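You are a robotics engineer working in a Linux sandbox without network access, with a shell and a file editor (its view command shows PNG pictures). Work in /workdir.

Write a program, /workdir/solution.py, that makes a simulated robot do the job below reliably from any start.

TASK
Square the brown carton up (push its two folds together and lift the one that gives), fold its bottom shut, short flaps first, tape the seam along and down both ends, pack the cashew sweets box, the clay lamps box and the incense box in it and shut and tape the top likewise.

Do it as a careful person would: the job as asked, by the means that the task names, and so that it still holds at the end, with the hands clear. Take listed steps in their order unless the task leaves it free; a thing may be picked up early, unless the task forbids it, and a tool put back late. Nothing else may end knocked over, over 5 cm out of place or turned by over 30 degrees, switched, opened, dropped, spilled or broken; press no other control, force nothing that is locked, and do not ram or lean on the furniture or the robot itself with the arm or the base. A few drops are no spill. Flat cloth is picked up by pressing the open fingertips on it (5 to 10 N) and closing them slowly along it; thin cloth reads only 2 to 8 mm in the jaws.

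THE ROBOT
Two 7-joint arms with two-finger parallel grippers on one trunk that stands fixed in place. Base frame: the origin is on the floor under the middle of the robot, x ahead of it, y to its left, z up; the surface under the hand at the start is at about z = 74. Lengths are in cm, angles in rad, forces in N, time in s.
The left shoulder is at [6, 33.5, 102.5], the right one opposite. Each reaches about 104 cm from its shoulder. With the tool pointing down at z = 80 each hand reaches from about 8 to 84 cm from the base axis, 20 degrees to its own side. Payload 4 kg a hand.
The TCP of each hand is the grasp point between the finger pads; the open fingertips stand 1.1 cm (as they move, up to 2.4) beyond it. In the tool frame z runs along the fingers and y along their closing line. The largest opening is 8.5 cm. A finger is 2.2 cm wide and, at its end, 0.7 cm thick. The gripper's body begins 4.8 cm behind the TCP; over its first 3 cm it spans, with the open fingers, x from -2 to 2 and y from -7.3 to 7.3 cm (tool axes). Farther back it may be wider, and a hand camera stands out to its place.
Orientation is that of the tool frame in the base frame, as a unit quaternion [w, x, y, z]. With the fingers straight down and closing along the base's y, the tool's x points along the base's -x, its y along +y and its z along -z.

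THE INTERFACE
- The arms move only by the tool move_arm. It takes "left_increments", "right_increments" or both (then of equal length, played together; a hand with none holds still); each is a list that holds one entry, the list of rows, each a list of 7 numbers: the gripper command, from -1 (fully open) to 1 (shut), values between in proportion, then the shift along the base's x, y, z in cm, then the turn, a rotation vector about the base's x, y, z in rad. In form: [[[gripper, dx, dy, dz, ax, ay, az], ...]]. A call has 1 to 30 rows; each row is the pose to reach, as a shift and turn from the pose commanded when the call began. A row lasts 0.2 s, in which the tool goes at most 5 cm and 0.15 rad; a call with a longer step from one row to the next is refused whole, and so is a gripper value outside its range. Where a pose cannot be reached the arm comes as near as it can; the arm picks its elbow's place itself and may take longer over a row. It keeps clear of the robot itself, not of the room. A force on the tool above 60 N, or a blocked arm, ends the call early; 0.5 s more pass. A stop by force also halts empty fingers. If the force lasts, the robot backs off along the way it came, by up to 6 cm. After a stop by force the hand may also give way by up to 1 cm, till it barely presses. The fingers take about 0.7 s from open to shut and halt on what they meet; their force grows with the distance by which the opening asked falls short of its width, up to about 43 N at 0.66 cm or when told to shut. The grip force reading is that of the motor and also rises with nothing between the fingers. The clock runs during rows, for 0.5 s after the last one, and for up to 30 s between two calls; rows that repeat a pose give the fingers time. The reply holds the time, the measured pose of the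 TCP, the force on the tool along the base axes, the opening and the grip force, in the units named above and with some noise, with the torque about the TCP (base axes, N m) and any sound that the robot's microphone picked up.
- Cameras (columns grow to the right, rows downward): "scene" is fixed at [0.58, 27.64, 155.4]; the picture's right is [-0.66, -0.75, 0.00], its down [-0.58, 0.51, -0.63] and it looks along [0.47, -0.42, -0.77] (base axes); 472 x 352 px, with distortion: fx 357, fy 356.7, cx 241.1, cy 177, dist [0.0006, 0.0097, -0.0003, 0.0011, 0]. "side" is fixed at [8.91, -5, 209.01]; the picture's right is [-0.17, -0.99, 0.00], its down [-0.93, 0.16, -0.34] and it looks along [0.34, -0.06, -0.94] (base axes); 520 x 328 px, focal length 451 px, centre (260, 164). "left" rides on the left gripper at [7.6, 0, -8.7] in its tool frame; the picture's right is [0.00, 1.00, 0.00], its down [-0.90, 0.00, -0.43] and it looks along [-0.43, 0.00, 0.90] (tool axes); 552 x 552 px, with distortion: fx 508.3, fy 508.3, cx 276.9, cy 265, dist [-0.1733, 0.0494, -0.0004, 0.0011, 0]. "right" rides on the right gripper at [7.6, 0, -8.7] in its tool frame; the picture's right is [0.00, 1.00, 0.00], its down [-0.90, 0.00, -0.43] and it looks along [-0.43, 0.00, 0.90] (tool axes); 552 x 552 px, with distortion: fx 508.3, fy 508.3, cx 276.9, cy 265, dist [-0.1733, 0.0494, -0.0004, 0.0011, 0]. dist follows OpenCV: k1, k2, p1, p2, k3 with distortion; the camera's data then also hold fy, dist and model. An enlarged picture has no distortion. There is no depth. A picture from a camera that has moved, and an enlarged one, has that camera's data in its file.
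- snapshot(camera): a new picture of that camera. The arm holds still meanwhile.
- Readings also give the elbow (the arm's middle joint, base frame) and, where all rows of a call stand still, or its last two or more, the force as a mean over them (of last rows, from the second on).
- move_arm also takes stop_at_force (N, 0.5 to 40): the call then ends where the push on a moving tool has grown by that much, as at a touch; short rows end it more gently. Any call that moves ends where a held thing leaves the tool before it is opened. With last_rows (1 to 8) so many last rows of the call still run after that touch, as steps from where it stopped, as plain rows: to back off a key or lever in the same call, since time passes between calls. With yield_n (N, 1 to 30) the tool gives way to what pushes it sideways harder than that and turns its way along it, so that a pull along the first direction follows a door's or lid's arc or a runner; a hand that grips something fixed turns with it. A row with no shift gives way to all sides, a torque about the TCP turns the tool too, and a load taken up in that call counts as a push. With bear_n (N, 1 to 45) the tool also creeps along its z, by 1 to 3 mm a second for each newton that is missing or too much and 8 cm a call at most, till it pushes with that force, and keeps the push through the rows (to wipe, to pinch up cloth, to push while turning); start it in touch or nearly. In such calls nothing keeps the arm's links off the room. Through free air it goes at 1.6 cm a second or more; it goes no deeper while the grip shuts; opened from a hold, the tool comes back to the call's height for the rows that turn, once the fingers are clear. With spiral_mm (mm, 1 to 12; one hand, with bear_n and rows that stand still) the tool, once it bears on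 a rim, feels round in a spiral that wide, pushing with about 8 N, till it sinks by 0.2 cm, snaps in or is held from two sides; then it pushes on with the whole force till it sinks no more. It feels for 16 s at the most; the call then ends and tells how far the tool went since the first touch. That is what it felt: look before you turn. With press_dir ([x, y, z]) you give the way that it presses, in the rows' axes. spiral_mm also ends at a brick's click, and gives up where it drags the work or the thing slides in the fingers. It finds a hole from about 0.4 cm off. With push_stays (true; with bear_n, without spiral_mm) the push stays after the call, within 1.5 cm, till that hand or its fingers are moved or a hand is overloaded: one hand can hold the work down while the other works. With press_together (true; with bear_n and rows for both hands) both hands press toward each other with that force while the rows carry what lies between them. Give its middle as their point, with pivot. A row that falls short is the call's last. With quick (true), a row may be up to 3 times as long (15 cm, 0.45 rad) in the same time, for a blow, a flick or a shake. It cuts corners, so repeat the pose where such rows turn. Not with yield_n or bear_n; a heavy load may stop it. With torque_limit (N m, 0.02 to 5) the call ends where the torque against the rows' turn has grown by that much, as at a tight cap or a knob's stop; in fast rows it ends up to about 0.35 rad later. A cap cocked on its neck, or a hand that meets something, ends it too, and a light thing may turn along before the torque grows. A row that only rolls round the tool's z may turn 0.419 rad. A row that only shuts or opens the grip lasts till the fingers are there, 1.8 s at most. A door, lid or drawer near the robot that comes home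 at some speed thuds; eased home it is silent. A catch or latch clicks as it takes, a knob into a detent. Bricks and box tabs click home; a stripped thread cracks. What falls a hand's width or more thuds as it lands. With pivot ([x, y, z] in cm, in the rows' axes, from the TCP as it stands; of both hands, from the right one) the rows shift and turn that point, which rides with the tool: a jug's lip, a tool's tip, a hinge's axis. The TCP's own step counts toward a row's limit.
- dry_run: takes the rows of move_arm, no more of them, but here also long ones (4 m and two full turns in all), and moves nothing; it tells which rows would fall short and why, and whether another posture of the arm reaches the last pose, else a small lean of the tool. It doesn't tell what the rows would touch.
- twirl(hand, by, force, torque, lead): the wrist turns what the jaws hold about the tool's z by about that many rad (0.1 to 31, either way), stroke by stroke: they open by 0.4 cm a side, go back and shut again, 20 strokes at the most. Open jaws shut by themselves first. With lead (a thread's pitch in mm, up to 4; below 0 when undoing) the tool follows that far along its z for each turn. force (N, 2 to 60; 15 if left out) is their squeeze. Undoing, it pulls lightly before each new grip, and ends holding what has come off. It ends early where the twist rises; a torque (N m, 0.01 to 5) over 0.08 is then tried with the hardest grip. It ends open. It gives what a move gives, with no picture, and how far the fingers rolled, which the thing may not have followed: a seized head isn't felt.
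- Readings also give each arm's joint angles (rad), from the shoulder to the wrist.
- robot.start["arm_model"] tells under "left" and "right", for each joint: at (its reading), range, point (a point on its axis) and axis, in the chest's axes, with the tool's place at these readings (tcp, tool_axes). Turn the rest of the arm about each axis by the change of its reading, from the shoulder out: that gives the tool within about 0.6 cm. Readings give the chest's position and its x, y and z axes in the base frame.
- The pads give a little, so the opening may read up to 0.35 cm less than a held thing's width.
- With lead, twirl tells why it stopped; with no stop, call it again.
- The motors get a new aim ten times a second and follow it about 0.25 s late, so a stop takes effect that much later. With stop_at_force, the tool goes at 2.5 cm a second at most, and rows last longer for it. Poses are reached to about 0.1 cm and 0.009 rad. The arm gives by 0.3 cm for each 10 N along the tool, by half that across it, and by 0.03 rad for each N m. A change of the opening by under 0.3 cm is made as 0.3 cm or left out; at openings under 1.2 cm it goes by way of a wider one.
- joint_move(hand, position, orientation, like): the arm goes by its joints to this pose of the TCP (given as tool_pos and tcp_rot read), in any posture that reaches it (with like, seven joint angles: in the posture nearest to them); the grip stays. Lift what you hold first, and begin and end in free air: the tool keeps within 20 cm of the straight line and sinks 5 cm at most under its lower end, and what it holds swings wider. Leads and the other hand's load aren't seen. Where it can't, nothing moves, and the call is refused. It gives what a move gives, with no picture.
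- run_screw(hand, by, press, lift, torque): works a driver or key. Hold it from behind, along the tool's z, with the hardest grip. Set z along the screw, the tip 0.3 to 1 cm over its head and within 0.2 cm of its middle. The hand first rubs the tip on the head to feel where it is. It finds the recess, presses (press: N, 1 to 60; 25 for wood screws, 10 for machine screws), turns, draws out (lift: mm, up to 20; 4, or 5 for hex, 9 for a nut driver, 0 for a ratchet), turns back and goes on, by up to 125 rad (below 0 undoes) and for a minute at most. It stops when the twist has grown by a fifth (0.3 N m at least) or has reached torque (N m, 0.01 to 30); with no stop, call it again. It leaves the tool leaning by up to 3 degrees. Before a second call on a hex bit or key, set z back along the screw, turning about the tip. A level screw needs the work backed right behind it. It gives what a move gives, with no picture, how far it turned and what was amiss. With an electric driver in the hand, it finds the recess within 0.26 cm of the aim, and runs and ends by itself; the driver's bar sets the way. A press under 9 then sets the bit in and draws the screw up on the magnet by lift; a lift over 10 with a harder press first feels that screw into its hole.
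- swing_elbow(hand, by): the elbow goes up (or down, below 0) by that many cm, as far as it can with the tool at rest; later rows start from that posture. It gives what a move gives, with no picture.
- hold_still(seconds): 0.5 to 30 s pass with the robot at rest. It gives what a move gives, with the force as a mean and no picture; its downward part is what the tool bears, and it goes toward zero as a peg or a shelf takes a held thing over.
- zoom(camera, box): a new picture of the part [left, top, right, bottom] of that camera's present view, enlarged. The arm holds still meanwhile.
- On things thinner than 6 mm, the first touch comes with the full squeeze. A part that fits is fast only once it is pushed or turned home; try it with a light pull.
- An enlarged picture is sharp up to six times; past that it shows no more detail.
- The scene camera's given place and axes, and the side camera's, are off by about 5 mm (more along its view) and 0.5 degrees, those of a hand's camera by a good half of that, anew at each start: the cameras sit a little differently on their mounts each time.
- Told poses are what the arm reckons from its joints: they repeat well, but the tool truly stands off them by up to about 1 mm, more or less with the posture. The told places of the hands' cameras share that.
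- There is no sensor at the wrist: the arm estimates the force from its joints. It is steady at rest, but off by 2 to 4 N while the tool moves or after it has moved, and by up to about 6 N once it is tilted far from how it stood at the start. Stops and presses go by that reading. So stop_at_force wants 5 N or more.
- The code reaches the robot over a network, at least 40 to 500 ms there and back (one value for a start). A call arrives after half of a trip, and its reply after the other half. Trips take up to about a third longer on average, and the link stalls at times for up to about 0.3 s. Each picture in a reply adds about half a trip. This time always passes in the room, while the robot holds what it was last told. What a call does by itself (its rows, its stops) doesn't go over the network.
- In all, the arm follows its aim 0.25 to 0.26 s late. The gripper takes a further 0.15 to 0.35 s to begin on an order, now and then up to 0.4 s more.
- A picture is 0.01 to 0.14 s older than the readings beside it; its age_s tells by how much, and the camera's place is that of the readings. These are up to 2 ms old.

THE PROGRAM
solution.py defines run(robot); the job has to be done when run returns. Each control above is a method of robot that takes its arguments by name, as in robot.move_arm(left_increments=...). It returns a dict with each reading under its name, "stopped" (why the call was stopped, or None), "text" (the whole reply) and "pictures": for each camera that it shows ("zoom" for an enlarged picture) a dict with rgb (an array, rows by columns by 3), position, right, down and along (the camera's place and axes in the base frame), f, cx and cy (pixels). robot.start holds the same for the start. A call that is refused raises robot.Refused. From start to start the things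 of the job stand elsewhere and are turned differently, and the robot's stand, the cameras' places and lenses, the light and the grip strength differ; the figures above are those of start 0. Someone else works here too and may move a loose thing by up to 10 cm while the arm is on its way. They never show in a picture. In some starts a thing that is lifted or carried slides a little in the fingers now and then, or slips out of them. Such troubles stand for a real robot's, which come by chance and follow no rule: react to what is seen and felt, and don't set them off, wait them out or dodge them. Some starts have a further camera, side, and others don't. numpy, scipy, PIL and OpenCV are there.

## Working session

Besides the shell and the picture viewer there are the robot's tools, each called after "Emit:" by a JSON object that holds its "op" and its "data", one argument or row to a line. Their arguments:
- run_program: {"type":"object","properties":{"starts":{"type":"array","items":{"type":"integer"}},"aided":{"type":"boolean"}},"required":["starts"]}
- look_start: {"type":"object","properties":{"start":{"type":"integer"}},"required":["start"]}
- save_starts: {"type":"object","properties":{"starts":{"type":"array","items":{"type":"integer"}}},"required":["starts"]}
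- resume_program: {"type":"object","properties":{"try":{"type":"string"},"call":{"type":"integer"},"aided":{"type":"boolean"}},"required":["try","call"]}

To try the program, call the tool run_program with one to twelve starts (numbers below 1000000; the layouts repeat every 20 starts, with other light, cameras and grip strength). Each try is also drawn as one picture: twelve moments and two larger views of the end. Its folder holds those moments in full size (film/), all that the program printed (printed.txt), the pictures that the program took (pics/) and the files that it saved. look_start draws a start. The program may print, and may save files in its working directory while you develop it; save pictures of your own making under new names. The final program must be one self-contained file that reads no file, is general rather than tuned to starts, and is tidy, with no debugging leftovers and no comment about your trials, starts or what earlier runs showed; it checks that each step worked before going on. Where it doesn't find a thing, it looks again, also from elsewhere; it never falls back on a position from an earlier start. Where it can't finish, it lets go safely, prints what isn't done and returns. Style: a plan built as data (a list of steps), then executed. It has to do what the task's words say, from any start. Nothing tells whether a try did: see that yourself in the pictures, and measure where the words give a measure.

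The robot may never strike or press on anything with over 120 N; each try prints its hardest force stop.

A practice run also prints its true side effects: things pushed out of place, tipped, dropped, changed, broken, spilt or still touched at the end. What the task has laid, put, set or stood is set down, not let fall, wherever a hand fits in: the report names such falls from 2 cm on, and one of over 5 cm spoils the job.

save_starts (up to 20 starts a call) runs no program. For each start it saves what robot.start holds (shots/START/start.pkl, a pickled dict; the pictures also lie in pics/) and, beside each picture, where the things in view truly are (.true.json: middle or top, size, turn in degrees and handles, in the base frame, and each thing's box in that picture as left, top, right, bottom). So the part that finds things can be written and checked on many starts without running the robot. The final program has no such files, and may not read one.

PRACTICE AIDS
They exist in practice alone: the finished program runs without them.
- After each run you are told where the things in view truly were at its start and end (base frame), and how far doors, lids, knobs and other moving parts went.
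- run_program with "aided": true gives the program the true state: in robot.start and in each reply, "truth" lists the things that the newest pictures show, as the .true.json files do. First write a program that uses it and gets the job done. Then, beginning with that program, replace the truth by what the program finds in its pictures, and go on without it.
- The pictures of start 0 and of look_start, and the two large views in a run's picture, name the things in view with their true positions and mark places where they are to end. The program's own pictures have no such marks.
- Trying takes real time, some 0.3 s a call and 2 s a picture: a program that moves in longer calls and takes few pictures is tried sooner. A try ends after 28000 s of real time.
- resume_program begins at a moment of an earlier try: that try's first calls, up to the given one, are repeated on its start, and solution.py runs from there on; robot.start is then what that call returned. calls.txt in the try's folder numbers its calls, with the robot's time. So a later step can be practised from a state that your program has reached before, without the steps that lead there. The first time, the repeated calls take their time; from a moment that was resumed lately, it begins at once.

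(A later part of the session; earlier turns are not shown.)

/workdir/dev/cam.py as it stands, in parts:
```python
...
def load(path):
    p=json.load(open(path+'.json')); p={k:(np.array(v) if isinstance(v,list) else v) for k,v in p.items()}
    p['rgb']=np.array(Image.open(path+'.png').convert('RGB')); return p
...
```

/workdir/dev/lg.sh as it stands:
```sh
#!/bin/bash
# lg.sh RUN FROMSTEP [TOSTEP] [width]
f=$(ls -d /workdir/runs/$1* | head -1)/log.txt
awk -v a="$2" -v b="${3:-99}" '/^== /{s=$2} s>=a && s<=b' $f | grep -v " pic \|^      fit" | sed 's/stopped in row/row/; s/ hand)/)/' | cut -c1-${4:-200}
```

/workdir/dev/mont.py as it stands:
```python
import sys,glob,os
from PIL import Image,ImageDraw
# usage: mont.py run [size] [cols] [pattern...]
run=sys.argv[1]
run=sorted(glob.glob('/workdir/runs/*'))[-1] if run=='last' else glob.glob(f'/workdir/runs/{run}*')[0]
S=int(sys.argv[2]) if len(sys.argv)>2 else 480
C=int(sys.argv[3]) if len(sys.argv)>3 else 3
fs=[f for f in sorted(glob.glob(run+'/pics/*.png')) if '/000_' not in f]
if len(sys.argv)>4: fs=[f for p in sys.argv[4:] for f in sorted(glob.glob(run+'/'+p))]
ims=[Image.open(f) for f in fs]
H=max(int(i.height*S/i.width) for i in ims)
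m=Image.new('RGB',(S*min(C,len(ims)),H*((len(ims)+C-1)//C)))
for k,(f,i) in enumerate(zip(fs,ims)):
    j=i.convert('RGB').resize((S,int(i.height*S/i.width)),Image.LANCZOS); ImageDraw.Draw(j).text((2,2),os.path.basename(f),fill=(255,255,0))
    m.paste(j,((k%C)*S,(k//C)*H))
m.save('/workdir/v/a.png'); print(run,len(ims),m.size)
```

Emit:
{"op": "run_program", "data": {
  "starts": [11,5,8],
  "aided": true
}}

```text
start 11: the program ran to its end; ended at 204 s after 120 calls; force stops 0; side effects: none; picture: runs/033_start11/film.png
truly, at the start (base frame, cm): brown carton middle [41.5, -21.5, 74.2], turned -90.0 degrees; cashew sweets box middle [34.1, 9.2, 75.7], turned -104.0 degrees; brown carton inside top [37.0, -21.5, 82.8], turned -90.0 degrees; clay lamps box middle [41.2, -5.3, 75.9], turned 7.0 degrees; incense box middle [50.1, 12.5, 75.2], turned 137.0 degrees; brown carton back top flap middle [50.9, -38.5, 75.2], turned to 0.0 degrees (shut 90.0, open 0.0); brown carton back wall middle [41.5, -38.5, 75.2], turned to 178.0 degrees (shut 90.0, open 0.0); brown carton right top flap middle [50.5, -42.0, 74.5], turned to -0.0 degrees (shut 90.0, open 0.0); brown carton right wall middle [41.5, -42.0, 74.5], turned to 2.0 degrees (shut 90.0, open 0.0); brown carton back bottom flap middle [32.1, -38.5, 75.2], turned to 0.0 degrees (shut 90.0, open 0.0); brown carton right bottom flap middle [32.5, -42.0, 74.5], turned to -0.0 degrees (shut 90.0, open 0.0); brown carton front top flap middle [50.9, -21.5, 74.2], turned to 0.0 degrees (shut 90.0, open 0.0); red tape gun middle [43.9, -65.6, 76.9], turned 10.0 degrees; brown carton left wall middle [41.5, -18.0, 74.9], turned to 2.0 degrees (shut 90.0, open 0.0); brown carton left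 top flap middle [50.5, -18.0, 74.9], turned to 0.0 degrees (shut 90.0, open 0.0); brown carton front bottom flap middle [32.1, -21.5, 74.2], turned to 0.0 degrees (shut 90.0, open 0.0)
truly, at the end (base frame, cm): brown carton middle [29.4, -5.0, 87.6], turned -107.0 degrees; cashew sweets box middle [41.1, 31.0, 75.7], turned 0.0 degrees; brown carton inside top [37.7, -7.6, 92.1], turned -107.0 degrees; clay lamps box middle [66.6, 17.5, 75.9], turned -90.0 degrees; incense box middle [51.7, 20.5, 75.2], turned 180.0 degrees; brown carton back bottom flap middle [45.8, -10.2, 97.0], turned to 3.5 degrees (shut 90.0, open 0.0); brown carton left bottom flap middle [40.3, 0.6, 94.8], turned to 55.1 degrees (shut 90.0, open 0.0); brown carton right bottom flap middle [35.2, -15.9, 94.8], turned to 53.9 degrees (shut 90.0, open 0.0); brown carton left wall middle [41.3, 4.0, 87.6], turned to 89.7 degrees (shut 90.0, open 0.0); brown carton front bottom flap middle [29.5, -5.0, 97.0], turned to 0.8 degrees (shut 90.0, open 0.0); brown carton back wall middle [46.0, -10.2, 87.6], turned to 90.3 degrees (shut 90.0, open 0.0); brown carton right wall middle [34.1, -19.3, 87.6], turned to 89.7 degrees (shut 90.0, open 0.0); brown carton left top flap middle [41.3, 4.0, 78.6], turned to 0.0 degrees (shut 90.0, open 0.0); brown carton back top flap middle [46.6, -10.4, 78.2], turned to -8.6 degrees (shut 90.0, open 0.0); brown carton right top flap middle [34.1, -19.2, 78.6], turned to 0.3 degrees (shut 90.0, open 0.0); carton leaflet middle [80.9, -30.0, 87.3], turned -90.0 degrees
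truly, parts that move: brown carton back top flap turns from 90 (shut) to 0 (open) degrees: 0 at the start, -20.2 to 0.3 on the way, -8.6 at the end; brown carton back wall turns from 90 (shut) to 0 (open) degrees: 178 at the start, 45.8 to 178 on the way, 90.3 at the end; brown carton right top flap turns from 90 (shut) to 0 (open) degrees: -0 at the start, -0 to 0.3 on the way, 0.3 at the end; brown carton right wall turns from 90 (shut) to 0 (open) degrees: 2 at the start, 2 to 134.2 on the way, 89.7 at the end; brown carton back bottom flap turns from 90 (shut) to 0 (open) degrees: 0 at the start, -1.1 to 26.9 on the way, 3.5 at the end; brown carton right bottom flap turns from 90 (shut) to 0 (open) degrees: -0 at the start, -0 to 100.8 on the way, 53.9 at the end; brown carton front top flap turns from 90 (shut) to 0 (open) degrees: 0 at the start, 0 to 13.6 on the way, 2.1 at the end; brown carton left wall turns from 90 (shut) to 0 (open) degrees: 2 at the start, 2 to 134.2 on the way, 89.7 at the end
FAILED step 5 fold the bottom flaps, short ones first at call 120, 202.5 s

start 5: the program ran to its end; ended at 158 s after 89 calls; force stops 0; side effects: none; picture: runs/033_start5/film.png
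truly, at the start (base frame, cm): brown carton middle [40.8, -17.3, 74.2], turned -109.0 degrees; cashew sweets box middle [27.4, 13.7, 75.7], turned -60.0 degrees; brown carton inside top [36.6, -15.9, 82.8], turned -109.0 degrees; clay lamps box middle [37.4, 5.0, 75.9], turned -89.0 degrees; incense box middle [47.5, 12.6, 75.2], turned -105.0 degrees; brown carton front top flap middle [49.7, -20.4, 74.2], turned to 0.0 degrees (shut 90.0, open 0.0); brown carton left top flap middle [50.4, -17.0, 74.9], turned to 0.0 degrees (shut 90.0, open 0.0); carton leaflet middle [69.5, -20.3, 87.3], turned -107.0 degrees; brown carton back top flap middle [44.1, -36.5, 75.2], turned to 0.0 degrees (shut 90.0, open 0.0); brown carton left wall middle [42.0, -14.0, 74.9], turned to 2.0 degrees (shut 90.0, open 0.0); brown carton back wall middle [35.2, -33.4, 75.2], turned to 178.0 degrees (shut 90.0, open 0.0); brown carton left bottom flap middle [33.5, -11.1, 74.9], turned to 0.0 degrees (shut 90.0, open 0.0); brown carton right top flap middle [42.5, -39.7, 74.5], turned to -0.0 degrees (shut 90.0, open 0.0); brown carton right wall middle [34.0, -36.7, 74.5], turned to 2.0 degrees (shut 90.0, open 0.0); brown carton front bottom flap middle [31.9, -14.3, 74.2], turned to 0.0 degrees (shut 90.0, open 0.0); brown carton back bottom flap middle [26.3, -30.3, 75.2], turned to 0.0 degrees (shut 90.0, open 0.0)
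truly, at the end (base frame, cm): cashew sweets box middle [37.4, 25.0, 75.7], turned -90.0 degrees; brown carton inside top [33.7, -9.2, 82.8], turned -91.0 degrees; clay lamps box middle [52.6, 29.5, 75.9], turned 0.0 degrees; incense box middle [52.5, 20.5, 75.2], turned 0.0 degrees; brown carton back top flap middle [47.5, -9.3, 91.5], turned to 0.0 degrees (shut 90.0, open 0.0); brown carton back wall middle [38.2, -9.2, 91.5], turned to 90.0 degrees (shut 90.0, open 0.0); brown carton back bottom flap middle [28.8, -9.1, 91.5], turned to 0.0 degrees (shut 90.0, open 0.0); brown carton left top flap middle [47.3, 2.9, 82.9], turned to 0.0 degrees (shut 90.0, open 0.0); brown carton left wall middle [38.3, 3.0, 82.9], turned to 90.0 degrees (shut 90.0, open 0.0); brown carton left bottom flap middle [29.3, 3.1, 82.9], turned to 0.0 degrees (shut 90.0, open 0.0); brown carton right top flap middle [47.0, -21.5, 82.9], turned to -0.0 degrees (shut 90.0, open 0.0); brown carton right wall middle [38.0, -21.4, 82.9], turned to 90.0 degrees (shut 90.0, open 0.0); brown carton right bottom flap middle [29.1, -21.3, 82.9], turned to -0.0 degrees (shut 90.0, open 0.0); brown carton front top flap middle [47.5, -9.3, 74.2], turned to 0.0 degrees (shut 90.0, open 0.0)
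truly, parts that move: brown carton front top flap turns from 90 (shut) to 0 (open) degrees: 0 at the start, 0 to 0 on the way, 0 at the end; brown carton left top flap turns from 90 (shut) to 0 (open) degrees: 0 at the start, 0 to 0 on the way, 0 at the end; brown carton back top flap turns from 90 (shut) to 0 (open) degrees: 0 at the start, 0 to 0 on the way, 0 at the end; brown carton left wall turns from 90 (shut) to 0 (open) degrees: 2 at the start, 2 to 134.1 on the way, 90 at the end; brown carton back wall turns from 90 (shut) to 0 (open) degrees: 178 at the start, 45.9 to 178 on the way, 90 at the end; brown carton left bottom flap turns from 90 (shut) to 0 (open) degrees: 0 at the start, 0 to 0 on the way, 0 at the end; brown carton right top flap turns from 90 (shut) to 0 (open) degrees: -0 at the start, -0 to -0 on the way, -0 at the end; brown carton right wall turns from 90 (shut) to 0 (open) degrees: 2 at the start, 2 to 134.1 on the way, 90 at the end
stand it bottom up: the left hand cannot reach
stand it bottom up: the left hand cannot reach
FAILED step 4 stand it bottom up at call 89, 157.9 s

start 8: the program ran to its end; ended at 223 s after 126 calls; force stops 0; side effects: none; picture: runs/033_start8/film.png
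truly, at the start (base frame, cm): brown carton middle [57.7, -19.6, 74.2], turned -78.0 degrees; cashew sweets box middle [45.3, 2.2, 75.7], turned -39.0 degrees; brown carton inside top [53.3, -20.6, 82.8], turned -78.0 degrees; clay lamps box middle [48.7, 17.5, 75.9], turned 151.0 degrees; incense box middle [67.1, 9.6, 75.2], turned -179.0 degrees; brown carton back bottom flap middle [52.2, -38.3, 75.2], turned to 0.0 degrees (shut 90.0, open 0.0); brown carton back wall middle [61.3, -36.2, 75.2], turned to 178.0 degrees (shut 90.0, open 0.0); brown carton right bottom flap middle [53.3, -41.6, 74.5], turned to -0.0 degrees (shut 90.0, open 0.0); brown carton right wall middle [62.1, -39.7, 74.5], turned to 2.0 degrees (shut 90.0, open 0.0); brown carton front bottom flap middle [48.5, -21.7, 74.2], turned to 0.0 degrees (shut 90.0, open 0.0); brown carton left bottom flap middle [48.1, -18.2, 74.9], turned to 0.0 degrees (shut 90.0, open 0.0); brown carton left wall middle [56.9, -16.2, 74.9], turned to 2.0 degrees (shut 90.0, open 0.0); brown carton back top flap middle [70.5, -34.2, 75.2], turned to 0.0 degrees (shut 90.0, open 0.0); brown carton right top flap middle [70.9, -37.7, 74.5], turned to -0.0 degrees (shut 90.0, open 0.0); brown carton front top flap middle [66.8, -17.6, 74.2], turned to 0.0 degrees (shut 90.0, open 0.0); brown carton left top flap middle [65.7, -14.3, 74.9], turned to 0.0 degrees (shut 90.0, open 0.0)
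truly, at the end (base frame, cm): brown carton middle [37.6, -3.7, 87.6], turned -112.0 degrees; cashew sweets box middle [47.4, 32.5, 75.7], turned 0.0 degrees; brown carton inside top [45.6, -6.9, 92.1], turned -112.0 degrees; clay lamps box middle [49.1, 22.0, 75.9], turned -180.0 degrees; incense box middle [68.4, 20.5, 75.2], turned 180.0 degrees; brown carton back bottom flap middle [53.3, -9.6, 97.0], turned to 6.8 degrees (shut 90.0, open 0.0); brown carton right bottom flap middle [42.6, -14.5, 94.2], turned to 63.7 degrees (shut 90.0, open 0.0); brown carton front bottom flap middle [37.5, -3.6, 97.0], turned to -0.8 degrees (shut 90.0, open 0.0); brown carton left bottom flap middle [48.7, 0.7, 93.3], turned to 76.3 degrees (shut 90.0, open 0.0); brown carton back wall middle [53.8, -9.8, 87.6], turned to 89.3 degrees (shut 90.0, open 0.0); brown carton right wall middle [41.2, -18.1, 87.6], turned to 90.7 degrees (shut 90.0, open 0.0); brown carton left wall middle [50.2, 4.6, 87.6], turned to 90.7 degrees (shut 90.0, open 0.0); brown carton back top flap middle [53.8, -9.8, 78.3], turned to 0.1 degrees (shut 90.0, open 0.0); brown carton right top flap middle [41.2, -18.1, 78.7], turned to -0.0 degrees (shut 90.0, open 0.0); brown carton front top flap middle [37.6, -3.7, 78.3], turned to 0.5 degrees (shut 90.0, open 0.0); brown carton left top flap middle [50.2, 4.6, 78.7], turned to -0.0 degrees (shut 90.0, open 0.0)
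truly, parts that move: brown carton back bottom flap turns from 90 (shut) to 0 (open) degrees: 0 at the start, 0 to 26.5 on the way, 6.8 at the end; brown carton back wall turns from 90 (shut) to 0 (open) degrees: 178 at the start, 45.7 to 178 on the way, 89.3 at the end; brown carton right bottom flap turns from 90 (shut) to 0 (open) degrees: -0 at the start, -0 to 100.2 on the way, 63.7 at the end; brown carton right wall turns from 90 (shut) to 0 (open) degrees: 2 at the start, 2 to 134.3 on the way, 90.7 at the end; brown carton front bottom flap turns from 90 (shut) to 0 (open) degrees: 0 at the start, -0.8 to 0 on the way, -0.8 at the end; brown carton left bottom flap turns from 90 (shut) to 0 (open) degrees: 0 at the start, 0 to 96.5 on the way, 76.3 at the end; brown carton left wall turns from 90 (shut) to 0 (open) degrees: 2 at the start, 2 to 134.3 on the way, 90.7 at the end; brown carton back top flap turns from 90 (shut) to 0 (open) degrees: 0 at the start, -1.9 to 0.8 on the way, 0.1 at the end
fold the bottom flaps, short ones first: the carton does not rest as it should
FAILED step 5 fold the bottom flaps, short ones first at call 126, 221.0 s
```

```bash
cd /workdir && dev/lg.sh 033_start8 4 5 170 | head -30; dev/lg.sh 033_start11 5 5 170; dev/lg.sh 033_start5 4 4 330 | head -4; python3 dev/mont.py 033_start8 420 3 'pics/09[0-9]_scene.png' 'pics/10[0-9]_scene.png'
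```

```text
== 4 stand it bottom up
75 147s tumble:955 L(50.8,7.4,83.8)F(1,-0,0)w4.0 R(50.9,-26.1,83.7)F(0,-1,1)w4.1 | lw=89.6
76 148s elbow:480 L(50.8,7.4,83.8)F(0,0,0)w4.0 | lw=89.6 e(40,26,127)
77 149s clamp:935 L(51.0,5.4,83.8)F(-0,9,2)w4.0 R(51.0,-24.1,83.7)F(0,-10,2)w4.1 | lw=90.3
78 154s tumble:958 L(52.5,4.7,89.4)F(0,11,1)w4.0 R(52.4,-24.8,89.4)F(-2,-9,0)w4.1 | lw=90.3
79 156s tumble:960 L(52.5,4.8,88.7)F(0,2,1)w4.0 R(52.4,-24.9,88.8)F(-2,-1,-0)w3.8 | lw=90.4 ! row 4 (right): TOUCH
80 157s tumble:961 L(52.5,6.8,88.7)F(2,-1,0)w4.0 R(52.4,-26.9,88.7)F(-0,1,-2)w4.0 | lw=90.4
81 159s tumble:962 L(52.5,12.2,100.9)F(-0,-0,1)w4.0 R(52.4,-32.3,100.8)F(-1,-0,0)w4.0 | lw=90.4 ?rq(-0.5,1.0,-0.2,1.0,-0.7,2.0,-1.7)e(37,-49,126)
82 164s views_from:570 L(50.7,5.6,118.3)F(-0,2,0)w8.5 R(50.6,-25.7,118.2)F(0,-1,-1)w8.5 | lw=90.4
   seen see_carton (51.5,-9.9,-0.5) skew -0.7 folds (1,0,-0,0)
   done 4 at call 84
== 5 fold the bottom flaps, short ones first
85 169s fold_flaps:990 L(51.5,0.8,99.3)F(0,-0,-0)w8.5 R(51.4,-27.0,99.7)F(1,0,-0)w0.0 | lw=90.4 C(42.9,-10.1,87.6)-90,90
87 173s fold_flaps:993 L(51.5,-9.2,94.1)F(1,2,2)w8.5 R(51.5,-18.5,94.4)F(0,-2,6)w0.0 | lbf=88.3 lw=89.8 rbf=100.1 C(43.0,-9.9,87.6)-90,90
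89 175s fold_flaps:995 L(51.5,-9.3,93.1)F(1,2,3)w8.5 R(51.5,-18.5,94.4)F(0,-2,6)w0.0 | lbf=96.5 lw=89.8 rbf=100.1 C(43.0,-9.9,87.6)-90,90
91 178s fold_flaps:996 R(63.0,-18.9,101.1)F(-0,-0,-0)w0.0 | lbf=95.8 lw=89.9 rbf=94.3 C(42.9,-9.9,87.6)-90,90
93 181s fold_flaps:998 R(54.7,-18.9,98.4)F(3,-3,5)w0.0 | bbf=26.5 btf=-1.9 ftf=2.9 lbf=95.7 lw=92.1 rbf=94.6 C(40.1,-7.7,87.6)-103,90
95 183s fold_flaps:999 L(50.2,-9.4,97.8)F(2,2,0)w8.5 R(54.7,-18.9,98.5)F(3,-2,6)w0.0 | bbf=25.7 btf=-1.9 ftf=3.5 lbf=88.3 lw=92.1 rbf=80 C(40.0,-7.6,87.6)-103,90
97 187s fold_flaps:1000 L(40.2,-0.9,101.0)F(2,1,2)w0.0 R(53.6,-18.9,95.3)F(1,-1,0)w0.0 | bbf=6.5 btf=-1.3 ftf=1.5 lbf=71.3 lw=90.2 rbf=67.1 C(37.4,-3.5,87.6)-112,90
99 192s fold_flaps:1003 L(49.5,-1.0,95.4)F(1,-1,4)w0.0 | bbf=6.9 lbf=87.4 lw=90.6 rbf=64.8 C(37.6,-3.6,87.6)-112,90
101 193s fold_flaps:1004 L(49.5,-1.0,95.2)F(-0,-0,3)w0.0 R(53.6,-18.9,95.2)F(1,0,0)w0.0 | bbf=7.1 lbf=88.9 lw=90.8 rbf=64.3 C(37.6,-3.6,87.6)-112,90
103 201s wait:428  | bbf=7.1 lbf=88.8 lw=90.9 rbf=63.8 C(37.6,-3.6,87.6)-112,90
104 204s fold_flaps:1006 L(45.4,2.1,105.8)F(1,1,-1)w0.0 R(57.7,-22.0,105.7)F(0,0,-1)w0.0 | bbf=6.8 lbf=76.3 lw=90.7 rbf=63.7 C(37.6,-3.7,87.6)-112,90
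106 207s views_from:570 L(50.8,5.7,118.3)F(2,1,-1)w8.5 R(50.7,-25.6,118.2)F(1,-1,-3)w8.5 | bbf=6.8 lbf=76.3 lw=90.7 rbf=63.7 C(37.6,-3.7,87.6)-112,90
110 211s views_from:570 L(47.4,-4.3,118.3)F(-1,1,-0)w8.5 R(47.2,-35.6,118.2)F(2,-1,-1)w8.5 | bbf=6.8 lbf=76.3 lw=90.7 rbf=63.7 C(37.6,-3.7,87.6)-112,90
114 214s views_from:570 L(53.3,3.6,118.3)F(-1,-0,1)w8.5 R(53.1,-27.8,118.2)F(2,0,-0)w8.5 | bbf=6.8 lbf=76.3 lw=90.7 rbf=63.7 C(37.6,-3.7,87.6)-112,90
118 217s views_from:570 L(41.4,3.6,118.3)F(1,1,2)w8.5 R(41.2,-27.8,118.2)F(0,1,-0)w8.5 | bbf=6.8 lbf=76.3 lw=90.7 rbf=63.7 C(37.6,-3.7,87.6)-112,90
122 221s views_from:570 L(49.3,-12.2,118.4)F(0,-0,-2)w8.5 R(49.3,-43.6,118.3)F(1,-1,-1)w8.5 | bbf=6.8 lbf=76.3 lw=90.7 rbf=63.7 C(37.6,-3.7,87.6)-112,90
== 5 fold the bottom flaps, short ones first
87 162s fold_flaps:990 L(43.2,0.7,99.4)F(-0,-0,-1)w8.5 R(43.2,-27.2,99.7)F(1,-1,-0)w0.0 | lw=89.4 C(34.6,-9.9,87.6)-90,90
89 166s fold_flaps:993 L(43.1,-9.5,94.0)F(-1,3,3)w8.5 R(43.3,-18.7,94.3)F(2,-2,5)w0.0 | lbf=87.9 lw=89.4 rbf=100.5 C(34.7,-9.8,87.6)-90,90
91 167s fold_flaps:995 L(43.1,-9.5,93.1)F(-1,2,5)w8.5 | lbf=95.5 lw=89.4 rbf=100.8 C(34.7,-9.8,87.6)-90,90
93 170s fold_flaps:996 R(54.8,-19.1,101.0)F(0,-0,-1)w0.0 | lbf=94.9 lw=89.4 rbf=93.8 C(34.6,-9.9,87.6)-91,90
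95 173s fold_flaps:998 R(46.6,-19.2,98.5)F(5,-0,6)w0.0 | bbf=26.9 btf=-2.7 ftf=4.3 lbf=94.9 lw=92.1 rbf=94.1 C(31.9,-8.0,87.6)-102,90
97 174s fold_flaps:999 L(42.0,-9.6,97.8)F(-1,0,0)w8.5 | bbf=8.5 btf=-1.7 ftf=2 lbf=77.6 lw=90.5 rbf=70.3 C(30.7,-5.1,87.6)-109,90
99 178s fold_flaps:1000 L(31.9,-1.1,102.9)F(-5,5,36)w0.0 R(45.3,-18.8,97.9)F(-2,4,58)w0.0 | bbf=4.4 btf=-12.9 fbf=4.4 ftf=12.7 lbf=68.2 lw=90.6 rbf=66.7 C(29.1,-4.6,87.5)
101 182s fold_flaps:1003 L(41.2,-1.1,95.4)F(0,-0,4)w0.0 R(45.7,-19.0,97.7)F(3,2,53)w0.0 | btf=-20 ftf=2.9 lbf=84.5 lw=90.5 rbf=53.9 C(28.4,-4.3,87.7)-109,91
103 184s fold_flaps:1004 L(41.2,-1.1,95.3)F(-1,0,4)w0.0 R(45.7,-19.0,97.7)F(3,2,58)w0.0 | btf=-20.1 ftf=2.9 lbf=84.8 lw=90.5 rbf=53.9 C(28.4,-4.3,87.7)-109,91
105 191s wait:428 R(45.7,-19.0,97.6)F(3,2,58)w0.0 | bbf=-1.1 btf=-20.2 ftf=3 lbf=85 lw=90.4 rbf=53.9 C(28.4,-4.3,87.6)-109,91
106 194s fold_flaps:1006 L(37.1,1.9,105.7)F(0,1,1)w0.0 R(49.5,-22.1,105.7)F(1,1,-1)w0.0 | bbf=3.5 btf=-8.6 ftf=2.1 lbf=55.1 lw=89.7 rbf=53.9 C(29.4,-5.0,87.6)-107,90
108 197s views_from:570 L(42.6,5.6,118.3)F(-1,-0,1)w8.5 R(42.4,-25.8,118.2)F(1,-1,-1)w8.5 | bbf=3.5 btf=-8.6 ftf=2.1 lbf=55.1 lw=89.7 rbf=53.9 C(29.4,-5.0,87.6)-107,90
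112 200s views_from:570 L(47.3,-4.2,118.3)F(-0,0,0)w8.5 R(47.2,-35.7,118.3)F(1,1,-2)w8.5 | bbf=3.5 btf=-8.6 ftf=2.1 lbf=55.1 lw=89.7 rbf=53.9 C(29.4,-5.0,87.6)-107,90
116 202s views_from:570 L(53.3,3.5,118.3)F(-1,1,1)w8.5 R(53.2,-27.9,118.2)F(1,0,-1)w8.5 | bbf=3.5 btf=-8.6 lbf=55.1 lw=89.7 rbf=53.9 C(29.4,-5.0,87.6)-107,90
   seen see_carton (38.7,-8.0,-17.1) skew -0.6 folds (86,87,11,88)
== 4 stand it bottom up
75 141s elbow:480 L(37.2,4.8,118.3)F(-2,-0,0)w8.5 | lw=90 e(-4,12,137) ?lq(2.1,0.6,2.3,1.7,2.2,-1.5,-3.1)e(-4,12,137)
76 143s tumble:955 L(37.4,8.2,111.0)F(-1,-2,0)w4.0 R(37.3,-28.2,109.8)F(1,-0,0)w4.0 | lw=90 ?lq(1.4,0.8,2.3,2.0,1.9,-2.0,-3.1)e(12,2,131) ! left hand out of reach, approached as far as the arm can: row 6 (row 6: joint 6, 7 at its end (1 is at the shoulder); short by 1.4 cm and 0.14 rad)
77 144s elbow:480 L(37.4,8.2,111.0)F(-1,-2,0)w4.0 | lw=90 e(12,2,131) ?lq(1.4,0.8,2.3,2.0,1.9,-2.0,-3.1)e(12,2,131)Traceback (most recent call last):
  File "/workdir/dev/mont.py", line 11, in <module>
    H=max(int(i.height*S/i.width) for i in ims)
ValueError: max() iterable argument is empty
```

View /workdir/v/a.png

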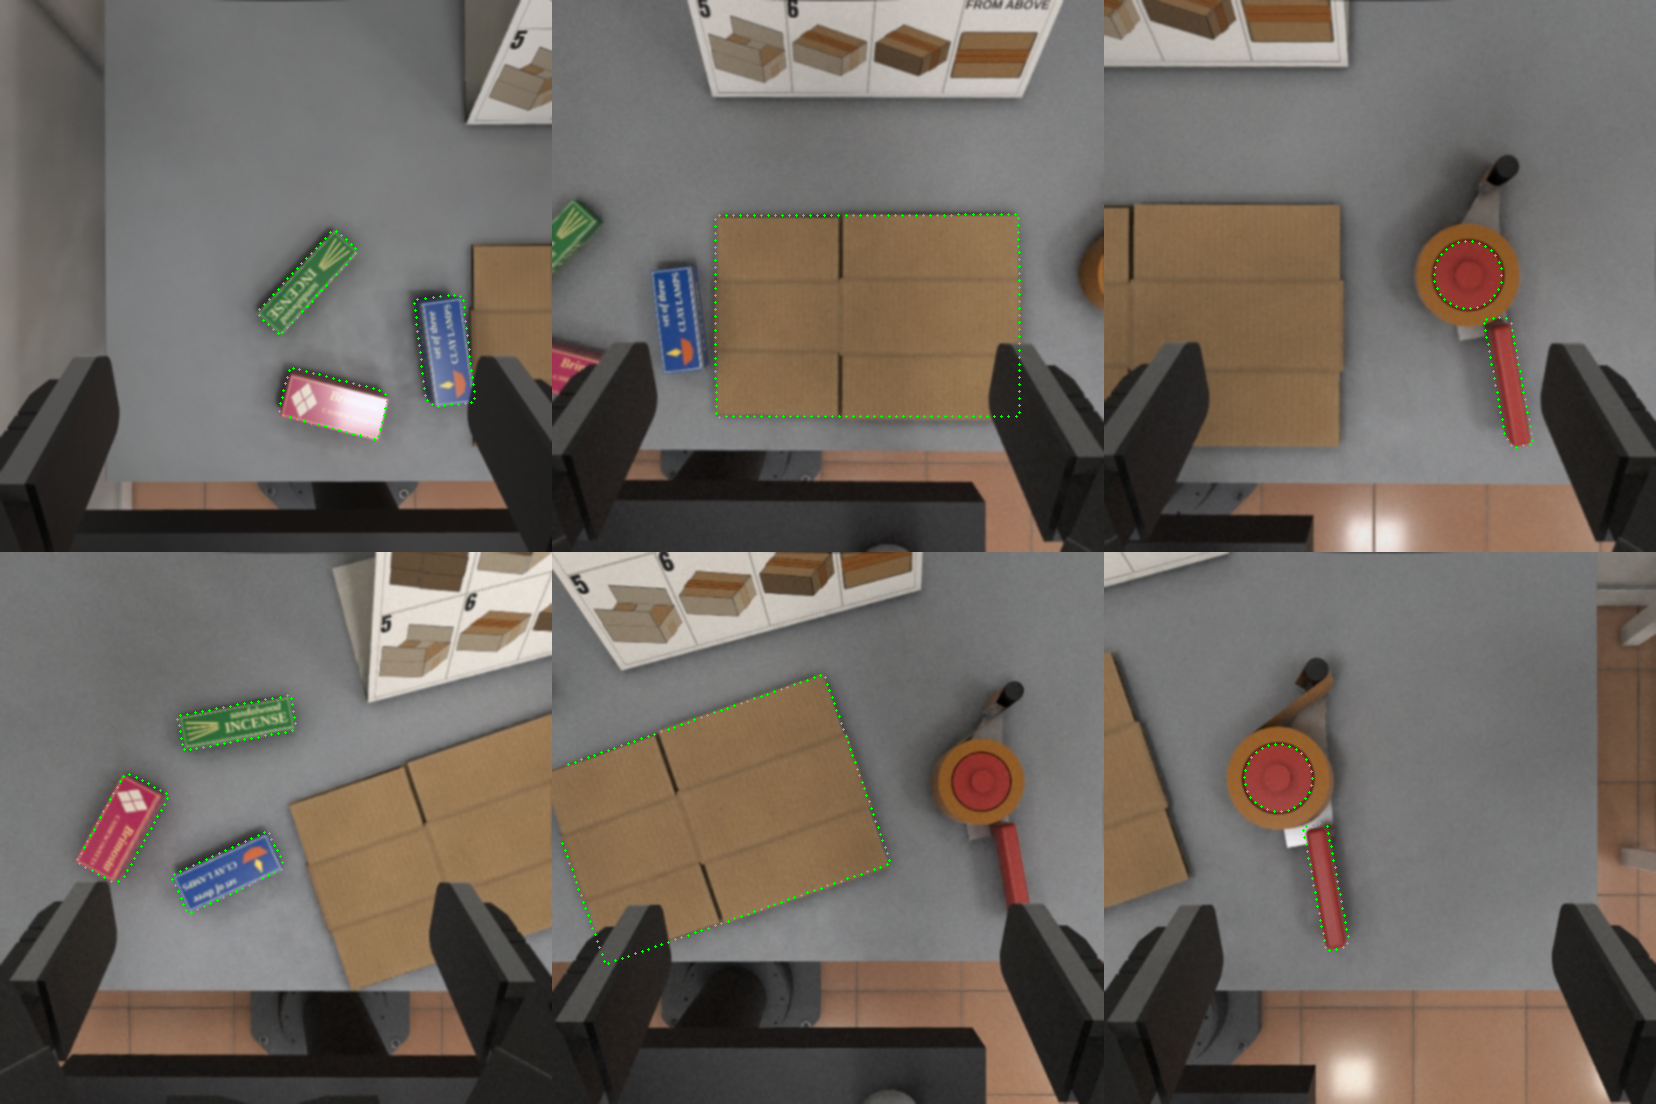

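```bash
cd /workdir && ls runs/033_start8/pics | tail -5; for r in 016 017 018 019; do echo "-- $r"; grep -o "^[a-z0-9 ]* t=[0-9.]*\|[bflr]bf=[-0-9.]*\|^$" runs/${r}_start13/printed.txt | tr '\n' ' ' | sed 's/\([a-z0-9]* t=\)/\n\1/g' | cut -c1-90 | tail -22; echo; done; cat dev/e7.py | head -60
```

```text
149_left.png
150_right.json
150_right.png
151_scene.json
151_scene.png
-- 016

-- 017

-- 018

-- 019

def run(robot):
    b=Bot(robot); A=arms(robot); b.w={'left':0,'right':0}
    M=np.array([46.6,-4.5,87.6])
    SG={'left':1,'right':-1}
    def short(tag):
        T=b.truth; g=lambda n:T.get(n,{}).get('now')
        print(tag,b.force('left'),b.force('right'),[g(n+' bottom flap') for n in ('left','right','front','back')],[g(n+' top flap') for n in ('front','back')],g('left wall'),T.get('brown carton',{}).get('centre'),T.get('brown carton',{}).get('yaw'))
    def clamp(h,M,turn,gap):
        Q=rot(Z,turn); R=Q@rot(X,-SG[h]*5)@DOWN
        return (M+Q@(SG[h]*(12.3+1.15+gap)*Y)+1.8*Z-2.4*R[:,2],R,0)
    b.path({h:[(b.cmd[h][0]+4*Z+6*SG[h]*Y,),clamp(h,M+10*Z,0,4),clamp(h,M,0,2)] for h in HANDS}); short('at')
    b.path({h:[clamp(h,M,0,-0.6)] for h in HANDS},v=0.5); short('clamp')
    N=np.array([45,-10,87.6])
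    b.path({h:[clamp(h,M+Z,0,-0.6)]+[clamp(h,M+(N-M)*t+Z,90*t,-0.6) for t in np.linspace(0,1,19)[1:]] for h in HANDS}); short('turned')
    b.path({h:[clamp(h,N,90,-0.6),clamp(h,N,90,1.5)] for h in HANDS},v=0.5); short('down')
    b.path({h:[clamp(h,N+14*Z,90,1)]+[clamp(h,N+14*Z,t,1) for t in range(80,-1,-10)] for h in HANDS}); short('back')
    M=N
    def pose(h,th,r=6.5,off=0):
        o=SG[h]*Y; t=np.radians(th)
        e=np.cos(t)*Z-np.sin(t)*o; n=np.cos(t)*o+np.sin(t)*Z
        R=rot(X,-SG[h]*40)@DOWN
        tip=M+8.68*o+5.05*Z+r*e+(0.18+0.6*abs(R[:,1]@n)+off)*n
        return (tip-2.4*R[:,2],R,0)
    b.path({h:[pose(h,0,off=4),pose(h,0,off=0.5)] for h in HANDS}); short('at')
    b.snap('side')
    last=0
    for th,hold in ((20,0),(60,0),(90,0),(30,0),(90,30),(40,0),(90,30),(50,0),(90,60),(50,20)):
        b.path({h:[pose(h,t) for t in np.linspace(last,th,int(abs(th-last)/5)+1)[1:]] for h in HANDS}); last=th; short(f'th{th}')
        t0=time.time()
        while hold>0: b.wait(min(hold,30)); hold-=30; short(f'  held {time.time()-t0:.0f}')
    b.path({h:[(b.cmd[h][0]+10*Z+8*SG[h]*Y,)] for h in HANDS}); short('off')
    b.snap('scene'); b.snap('side'); short('end')
```

```bash
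cd /workdir && for r in 016 017 018 019; do echo "-- $r"; sed 's/  */ /g' runs/${r}_start13/printed.txt | cut -c1-95 | head -24; done; ls runs/033_start8/pics | grep scene.png
```

```text
-- 016
at [2. 0. 0.9] [ 0.1 -1.8 -1.2] [-0.0, -0.0, 0.0, 0.0] [-0.0, -0.0, 0.2, -0.0] [38.0, -4.5, 87.
th20 [0.1 5. 0.7] [ 0.9 -6.5 -1.3] [17.6, 20.1, 0.0, 0.0] [-0.0, -0.0, 0.2, -0.0] [38.0, -4.6, 
th40 [0.9 4.9 3.1] [ 0.9 -4.6 -0.1] [34.8, 42.2, 0.0, 0.0] [-0.0, -0.0, 0.2, 0.1] [38.0, -5.1, 
th60 [1.1 4. 2.1] [-0.1 -2. 0.3] [56.0, 61.1, 0.0, 0.0] [-0.0, -0.0, 0.3, 0.2] [38.0, -5.1, 87.
th90 [1.4 4.2 5. ] [ 0.5 -2. 5. ] [87.1, 87.7, 0.0, 0.0] [-0.0, -0.0, 0.3, 0.2] [38.0, -5.1, 87
th60 [0.7 1.3 2.4] [ 2. 1.5 -0.8] [57.4, 61.6, 0.0, 0.0] [-0.0, -0.0, 0.8, 0.0] [38.0, -5.1, 87
th30 [1.7 0.2 0.7] [ 3.9 1.7 -1.3] [44.1, 44.4, 0.0, 0.0] [-0.0, -0.0, 0.8, 0.1] [38.0, -5.1, 8
th90 [-0.1 2.4 5.3] [ 2.2 -2.4 3. ] [88.3, 88.2, 0.0, 0.0] [-0.0, -0.0, 0.7, 0.3] [38.1, -4.9, 
th110 [1.1 2.3 6. ] [ 2.3 -0.4 2.9] [109.8, 106.1, 0.0, 0.0] [-0.0, -0.0, 0.9, 0.2] [38.1, -4.9
th120 [1.6 0.1 6.3] [1. 0.8 3.5] [120.7, 115.4, 0.0, 0.0] [-0.0, -0.0, 1.0, 0.1] [38.0, -4.9, 8
th130 [ 1.5 -1.8 5.8] [2.1 1. 2.3] [130.6, 124.9, 0.0, 0.0] [-0.0, -0.0, 0.9, 0.1] [38.1, -4.9,
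th135 [ 1.7 -1.5 5.1] [2.2 2. 1.8] [136.9, 130.0, 0.0, 0.0] [-0.0, -0.0, 1.0, -0.0] [38.0, -4.9
th120 [-0.2 -0.7 2.6] [ 0.3 -0.1 -1. ] [122.9, 116.9, 0.0, 0.0] [-0.0, -0.0, 1.0, 0.1] [38.0, -
th100 [-0.5 0. 2.5] [ 0.6 -0.1 -1.6] [100.5, 98.6, 0.0, 0.0] [-0.0, -0.0, 0.9, 0.2] [38.0, -4.8
th80 [ 1.1 -0.1 0.8] [ 0.4 0.3 -1.5] [80.1, 80.1, 0.0, 0.0] [-0.0, -0.0, 0.8, 0.2] [38.1, -4.8,
th60 [ 0.4 0.2 -0.2] [ 1.3 1.1 -2.9] [76.5, 72.7, 0.0, 0.0] [-0.0, -0.0, 0.8, 0.2] [38.1, -4.8,
off [2.3 0.4 0.8] [ 0.1 -0.2 -3.5] [76.5, 72.7, 0.0, 0.0] [-0.0, -0.0, 0.8, 0.2] [38.1, -4.8, 8
end [2.3 0.4 0.8] [ 0.1 -0.2 -3.5] [76.5, 72.7, 0.0, 0.0] [-0.0, -0.0, 0.8, 0.2] [38.1, -4.8, 8
-- 017
at [ 1. -0.2 1.4] [ 1.3 -0.2 -1.1] [76.5, 72.7, 0.0, 0.0] [0.8, 0.2] 87.8 [38.1, -4.8, 87.6] -8
clamp [ 1.4 18.9 3.9] [ 1.2 -19.5 2.7] [76.5, 72.7, 0.0, 0.0] [-0.1, 1.2] 88.4 [38.3, -4.9, 87.
 ! 142.9 ['left hand out of reach, approached as far as the arm can: row 16 (row 16: joint 4 at
turned [18.1 6.5 0.7] [-16.7 -6.6 -1.7] [76.4, 72.6, 0.0, 0.0] [-0.1, 0.9] 89.5 [46.7, -0.3, 88
 ! 144.4 ['left hand out of reach, approached as far as the arm can: row 2 (row 2: joint 4 at i
down [21.8 6.7 0.6] [-20.2 -6.7 -1.7] [76.4, 72.6, 0.0, 0.0] [-0.1, 0.9] 89.8 [46.9, -0.1, 88.5
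 ! 145.7 ['left hand out of reach, approached as far as the arm can: row 1 (row 1: joint 4 at i
back [23. 7.1 -1.3] [-22.3 -6.3 -0.7] [76.4, 72.6, 0.0, 0.0] [-0.1, 0.9] 89.8 [46.7, 0.1, 90.0]
 ! 148.6 ['stopped in row 7 (left hand): the arm was blocked (hand on something outside); the c
at [-0.6 0.1 1.6] [-0.7 0.4 -2.4] [76.3, 72.5, -0.3, -0.1] [-0.1, 0.9] 87.6 [43.7, -1.0, 93.0] 
th20 [ 2.4 -0.1 1.1] [ 1.1 -1.5 -0.2] [76.1, 71.9, -0.3, -0.2] [0.1, 1.1] 87.9 [42.8, -1.8, 87.
th40 [1.2 0.6 1.4] [-2.9 -5.9 16.2] [76.1, 71.9, -0.3, 3.4] [0.4, 0.2] 91.4 [42.8, -1.0, 87.6] 
th60 [ 1.9 1.3 -0.2] [ -7.4 -13.2 45.2] [76.3, 72.0, -0.3, 8.8] [0.6, 2.3] 90.3 [43.8, 0.0, 87.
 ! 157.7 ['stopped in row 3 (right hand): the force on the tool passed its limit at 70 N (the r
th80 [ 2.4 0.1 -0.3] [ 0. 1.2 -1.2] [76.4, 72.2, -0.3, 0.2] [0.4, 1.2] 90.1 [43.9, 0.5, 87.6] -
th90 [ 1.9 0.2 -0.3] [1.9 1.4 0.1] [76.3, 83.4, -0.3, -0.0] [0.4, 1.2] 89.0 [43.4, -0.3, 87.6] 
th95 [ 1.3 -0.1 0.3] [1.7 1.6 1. ] [76.3, 88.5, -0.4, -0.1] [0.4, 1.2] 88.9 [43.4, -0.3, 87.6] 
th60 [ 1.8 -0.1 0.2] [ 0.9 1.8 -2.5] [76.3, 72.7, -0.4, -0.1] [0.4, 1.2] 88.9 [43.4, -0.3, 87.6
th30 [1.2 0. 0.2] [ 0.9 2.2 -1.8] [76.3, 72.7, -0.4, -0.1] [0.4, 1.2] 88.9 [43.4, -0.3, 87.6] -
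off [ 2.2 -0.2 0.8] [ 0.7 1.2 -0.7] [76.3, 72.7, -0.4, -0.1] [0.4, 1.2] 88.9 [43.4, -0.3, 87.6]
end [ 2.2 -0.2 0.8] [ 0.7 1.2 -0.7] [76.3, 72.7, -0.4, -0.1] [0.4, 1.2] 88.9 [43.4, -0.3, 87.6]
-- 018
at [ 1. -0.4 0.7] [ 1.3 -0.4 -0.6] [76.5, 72.7, 0.0, 0.0] [0.8, 0.2] 87.8 [38.1, -4.8, 87.6] -8
clamp [ 2. 10.2 3. ] [ 1.4 -12.8 0.5] [76.5, 72.7, 0.0, 0.0] [0.6, 0.6] 88.5 [38.2, -5.0, 87.6]
turned [-5.7 0.5 -0.5] [ 9.5 -0.8 -1. ] [76.4, 72.6, 0.0, 0.0] [0.6, 0.6] 89.1 [49.8, -18.9, 88
down [1.8 0.4 2.6] [ 0.4 -0.6 -1.5] [76.4, 72.6, 0.0, 0.0] [0.6, 0.6] 88.3 [49.8, -18.8, 87.6] 
 ! 149.6 ['right hand out of reach, approached as far as the arm can: row 3 (row 3: joint 4, 6 
Traceback (most recent call last):
 File "solution.py", line 173, in run
 b.path({h:[clamp(h,N+17*Z,90,2)]+[clamp(h,N+17*Z,t,2) for t in range(80,-1,-10)] for h in HAND
 ~~~~~~^^^^^^^^^^^^^^^^^^^^^^^^^^^^^^^^^^^^^^^^^^^^^^^^^^^^^^^^^^^^^^^^^^^^^^^^^^^^^^^^^^^^^^^^
 File "solution.py", line 74, in path
 return s.rows(out,**kw)
 ~~~~~~^^^^^^^^^^
 File "solution.py", line 54, in rows
 if any('out of reach' in l or 'blocked' in l or 'passed its limit' in l for l in e): raise Run
 ^^^^^^^^^^^^^^^^^^^^^^^^^^^^^^^^
RuntimeError: fell short
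-- 019
at [ 1.3 -0.3 1.6] [ 0.8 0.8 -0.8] [76.4, 72.6, -0.6, -0.5] [0.6, 1.2] 89.3 [49.2, -18.9, 87.6]
th20 [-3.2 21.3 5.1] [ 0.3 -19.9 5.1] [76.5, 72.9, 9.3, 7.6] [0.6, 1.1] 89.7 [49.4, -19.0, 87.6
 ! 157.0 ['stopped in row 4 (left hand): the force on the tool passed its limit at 62 N (the re
Traceback (most recent call last):
 File "solution.py", line 180, in run
 b.path({h:[pose(h,t) for t in np.linspace(last,th,int(abs(th-last)/5)+1)[1:]] for h in HANDS})
 ~~~~~~^^^^^^^^^^^^^^^^^^^^^^^^^^^^^^^^^^^^^^^^^^^^^^^^^^^^^^^^^^^^^^^^^^^^^^^^^^^^^^^^^^^^^^^^
 File "solution.py", line 74, in path
 return s.rows(out,**kw)
 ~~~~~~^^^^^^^^^^
 File "solution.py", line 54, in rows
 if any('out of reach' in l or 'blocked' in l or 'passed its limit' in l for l in e): raise Run
 ^^^^^^^^^^^^^^^^^^^^^^^^^^^^^^^^
RuntimeError: fell short
000_scene.png
110_scene.png
112_scene.png
114_scene.png
116_scene.png
118_scene.png
120_scene.png
122_scene.png
124_scene.png
126_scene.png
130_scene.png
132_scene.png
136_scene.png
140_scene.png
144_scene.png
148_scene.png
151_scene.png
```

```bash
cd /workdir && head -12 runs/033_start8/calls.txt; grep -c elbow runs/033_start8/log.txt; awk '{print $4}' runs/033_start8/calls.txt | sort | uniq -c; grep "?l" runs/033_start5/log.txt | head -5 | cut -c1-200; grep elbow runs/033_start5/log.txt | head -9| cut -c1-150; python3 -c "
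import pickle; S=pickle.load(open('shots/0/start.pkl','rb')); print(S['arm_model']['left']['range']); print(S['text'][-400:])"
```

```text
1 2.1 s swing_elbow
2 7.6 s move_arm
3 7.9 s snapshot
4 10.2 s move_arm
5 10.5 s snapshot
6 10.9 s snapshot
7 13.6 s move_arm
8 13.9 s snapshot
9 14.2 s snapshot
10 15.6 s move_arm
11 18.9 s move_arm
12 19.3 s snapshot
7
      2 hold_still
     74 move_arm
     43 snapshot
      7 swing_elbow
61 106s swing_up:911 L(38.4,5.7,76.2)F(-3,3,-2)w0.0 R(38.2,-29.2,91.4)F(-1,-2,3)w0.0 | lw=65.4 C(38.4,-8.5,74.5)-91,2 ?lq(-0.5,1.3,-1.0,2.2,-1.1,-0.2,1.1)e(40,54,116)
63 112s swing_up:911 L(38.3,5.8,76.2)F(-3,2,-2)w0.0 R(38.2,-27.0,92.2)F(-2,-3,5)w0.0 | lw=74.1 C(38.3,-8.4,74.7)-91,2 ?lq(-0.6,1.3,-0.9,2.2,1.2,-0.1,-1.0)e(39,56,113)
66 120s square_up:917 L(38.2,17.9,98.4)F(1,-0,-1)w0.0 R(38.4,-18.6,92.9)F(0,1,10)w0.0 | lw=101.3 C(38.3,-8.7,74.2)-90,0 ?lq(1.4,0.3,1.3,1.9,2.7,-1.2,-3.1)e(10,20,142)
67 123s square_up:918 R(38.3,-10.8,88.6)F(-1,0,1)w0.0 | lw=134.1 C(38.2,-9.2,74.2)-91,0 ?lq(1.4,0.3,1.3,1.9,2.7,-1.2,-3.1)e(10,20,142)
68 131s wait:428  | lw=134.1 C(38.2,-9.2,74.2)-91,0 ?lq(1.4,0.3,1.3,1.9,2.7,-1.2,-3.1)e(10,20,142)
1 3s elbow:480 R(48.3,-25.0,103.8)F(-0,0,-0)w8.5 | lw=2 C(40.8,-17.3,74.2)-109,0 e(19,-34,142)
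22 34s elbow:480 L(46.5,8.6,90.8)F(1,0,-2)w8.5 | lw=2 e(25,24,139)
60 104s elbow:480 L(38.2,5.0,76.3)F(-1,2,-1)w0.0 | lw=48.1 C(38.3,-8.6,74.2)-91,0 e(32,24,135)
62 111s elbow:480 L(38.3,5.6,76.3)F(-3,4,-2)w0.0 | lw=65.8 C(38.3,-8.5,74.5)-91,2 e(40,49,121)
64 115s elbow:480 L(38.2,5.8,76.1)F(-2,3,-3)w0.0 | lw=73.9 C(38.3,-8.4,74.6)-91,2 e(42,37,125)
71 137s elbow:480 L(38.3,17.9,98.4)F(0,0,0)w0.0 | lw=90 C(38.2,-9.2,74.2)-91,0 e(10,19,142) ?lq(1.4,0.3,1.3,1.9,2.7,-1.2,-3.1)e(10,19,142)
75 141s elbow:480 L(37.2,4.8,118.3)F(-2,-0,0)w8.5 | lw=90 e(-4,12,137) ?lq(2.1,0.6,2.3,1.7,2.2,-1.5,-3.1)e(-4,12,137)
77 144s elbow:480 L(37.4,8.2,111.0)F(-1,-2,0)w4.0 | lw=90 e(12,2,131) ?lq(1.4,0.8,2.3,2.0,1.9,-2.0,-3.1)e(12,2,131)
79 148s elbow:480 L(36.6,10.6,114.0)F(-2,0,1)w4.0 | lw=90 e(11,5,133) ?lq(1.5,0.7,2.3,1.9,2.0,-2.1,-3.1)e(11,5,133) ?rq(-0.3,0.0,0.3,1.2,-0.8,2.1,-0.4
[[-3.05433, 3.05433], [-2.19911, 2.19911], [-3.05433, 3.05433], [0.03491, 2.53073], [-3.05433, 3.05433], [-2.04204, 2.04204], [-3.05433, 3.05433]]
8.9]
right_tool_pos: [49.11, -30.46, 101.62]
right_tcp_rot: [0.001, 0.001, 1.0, 0.0]
right_contact_force: [0.0, 0.0, 0.0]
right_moment: [0.0, 0.0, 0.0]
right_width: 8.51
right_grip_force: 0.0
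right_joint angles: [-0.627, 0.534, -1.087, 1.545, 0.48, 1.353, 2.632]
right_elbow: [22.41, -46.01, 139.01]
chest position: [0.01, -0.0, 102.46]
chest axes: [[1.0, 0.0, 0.0], [0.0, 1.0, 0.0], [0.0, 0.0, 1.0]]
```

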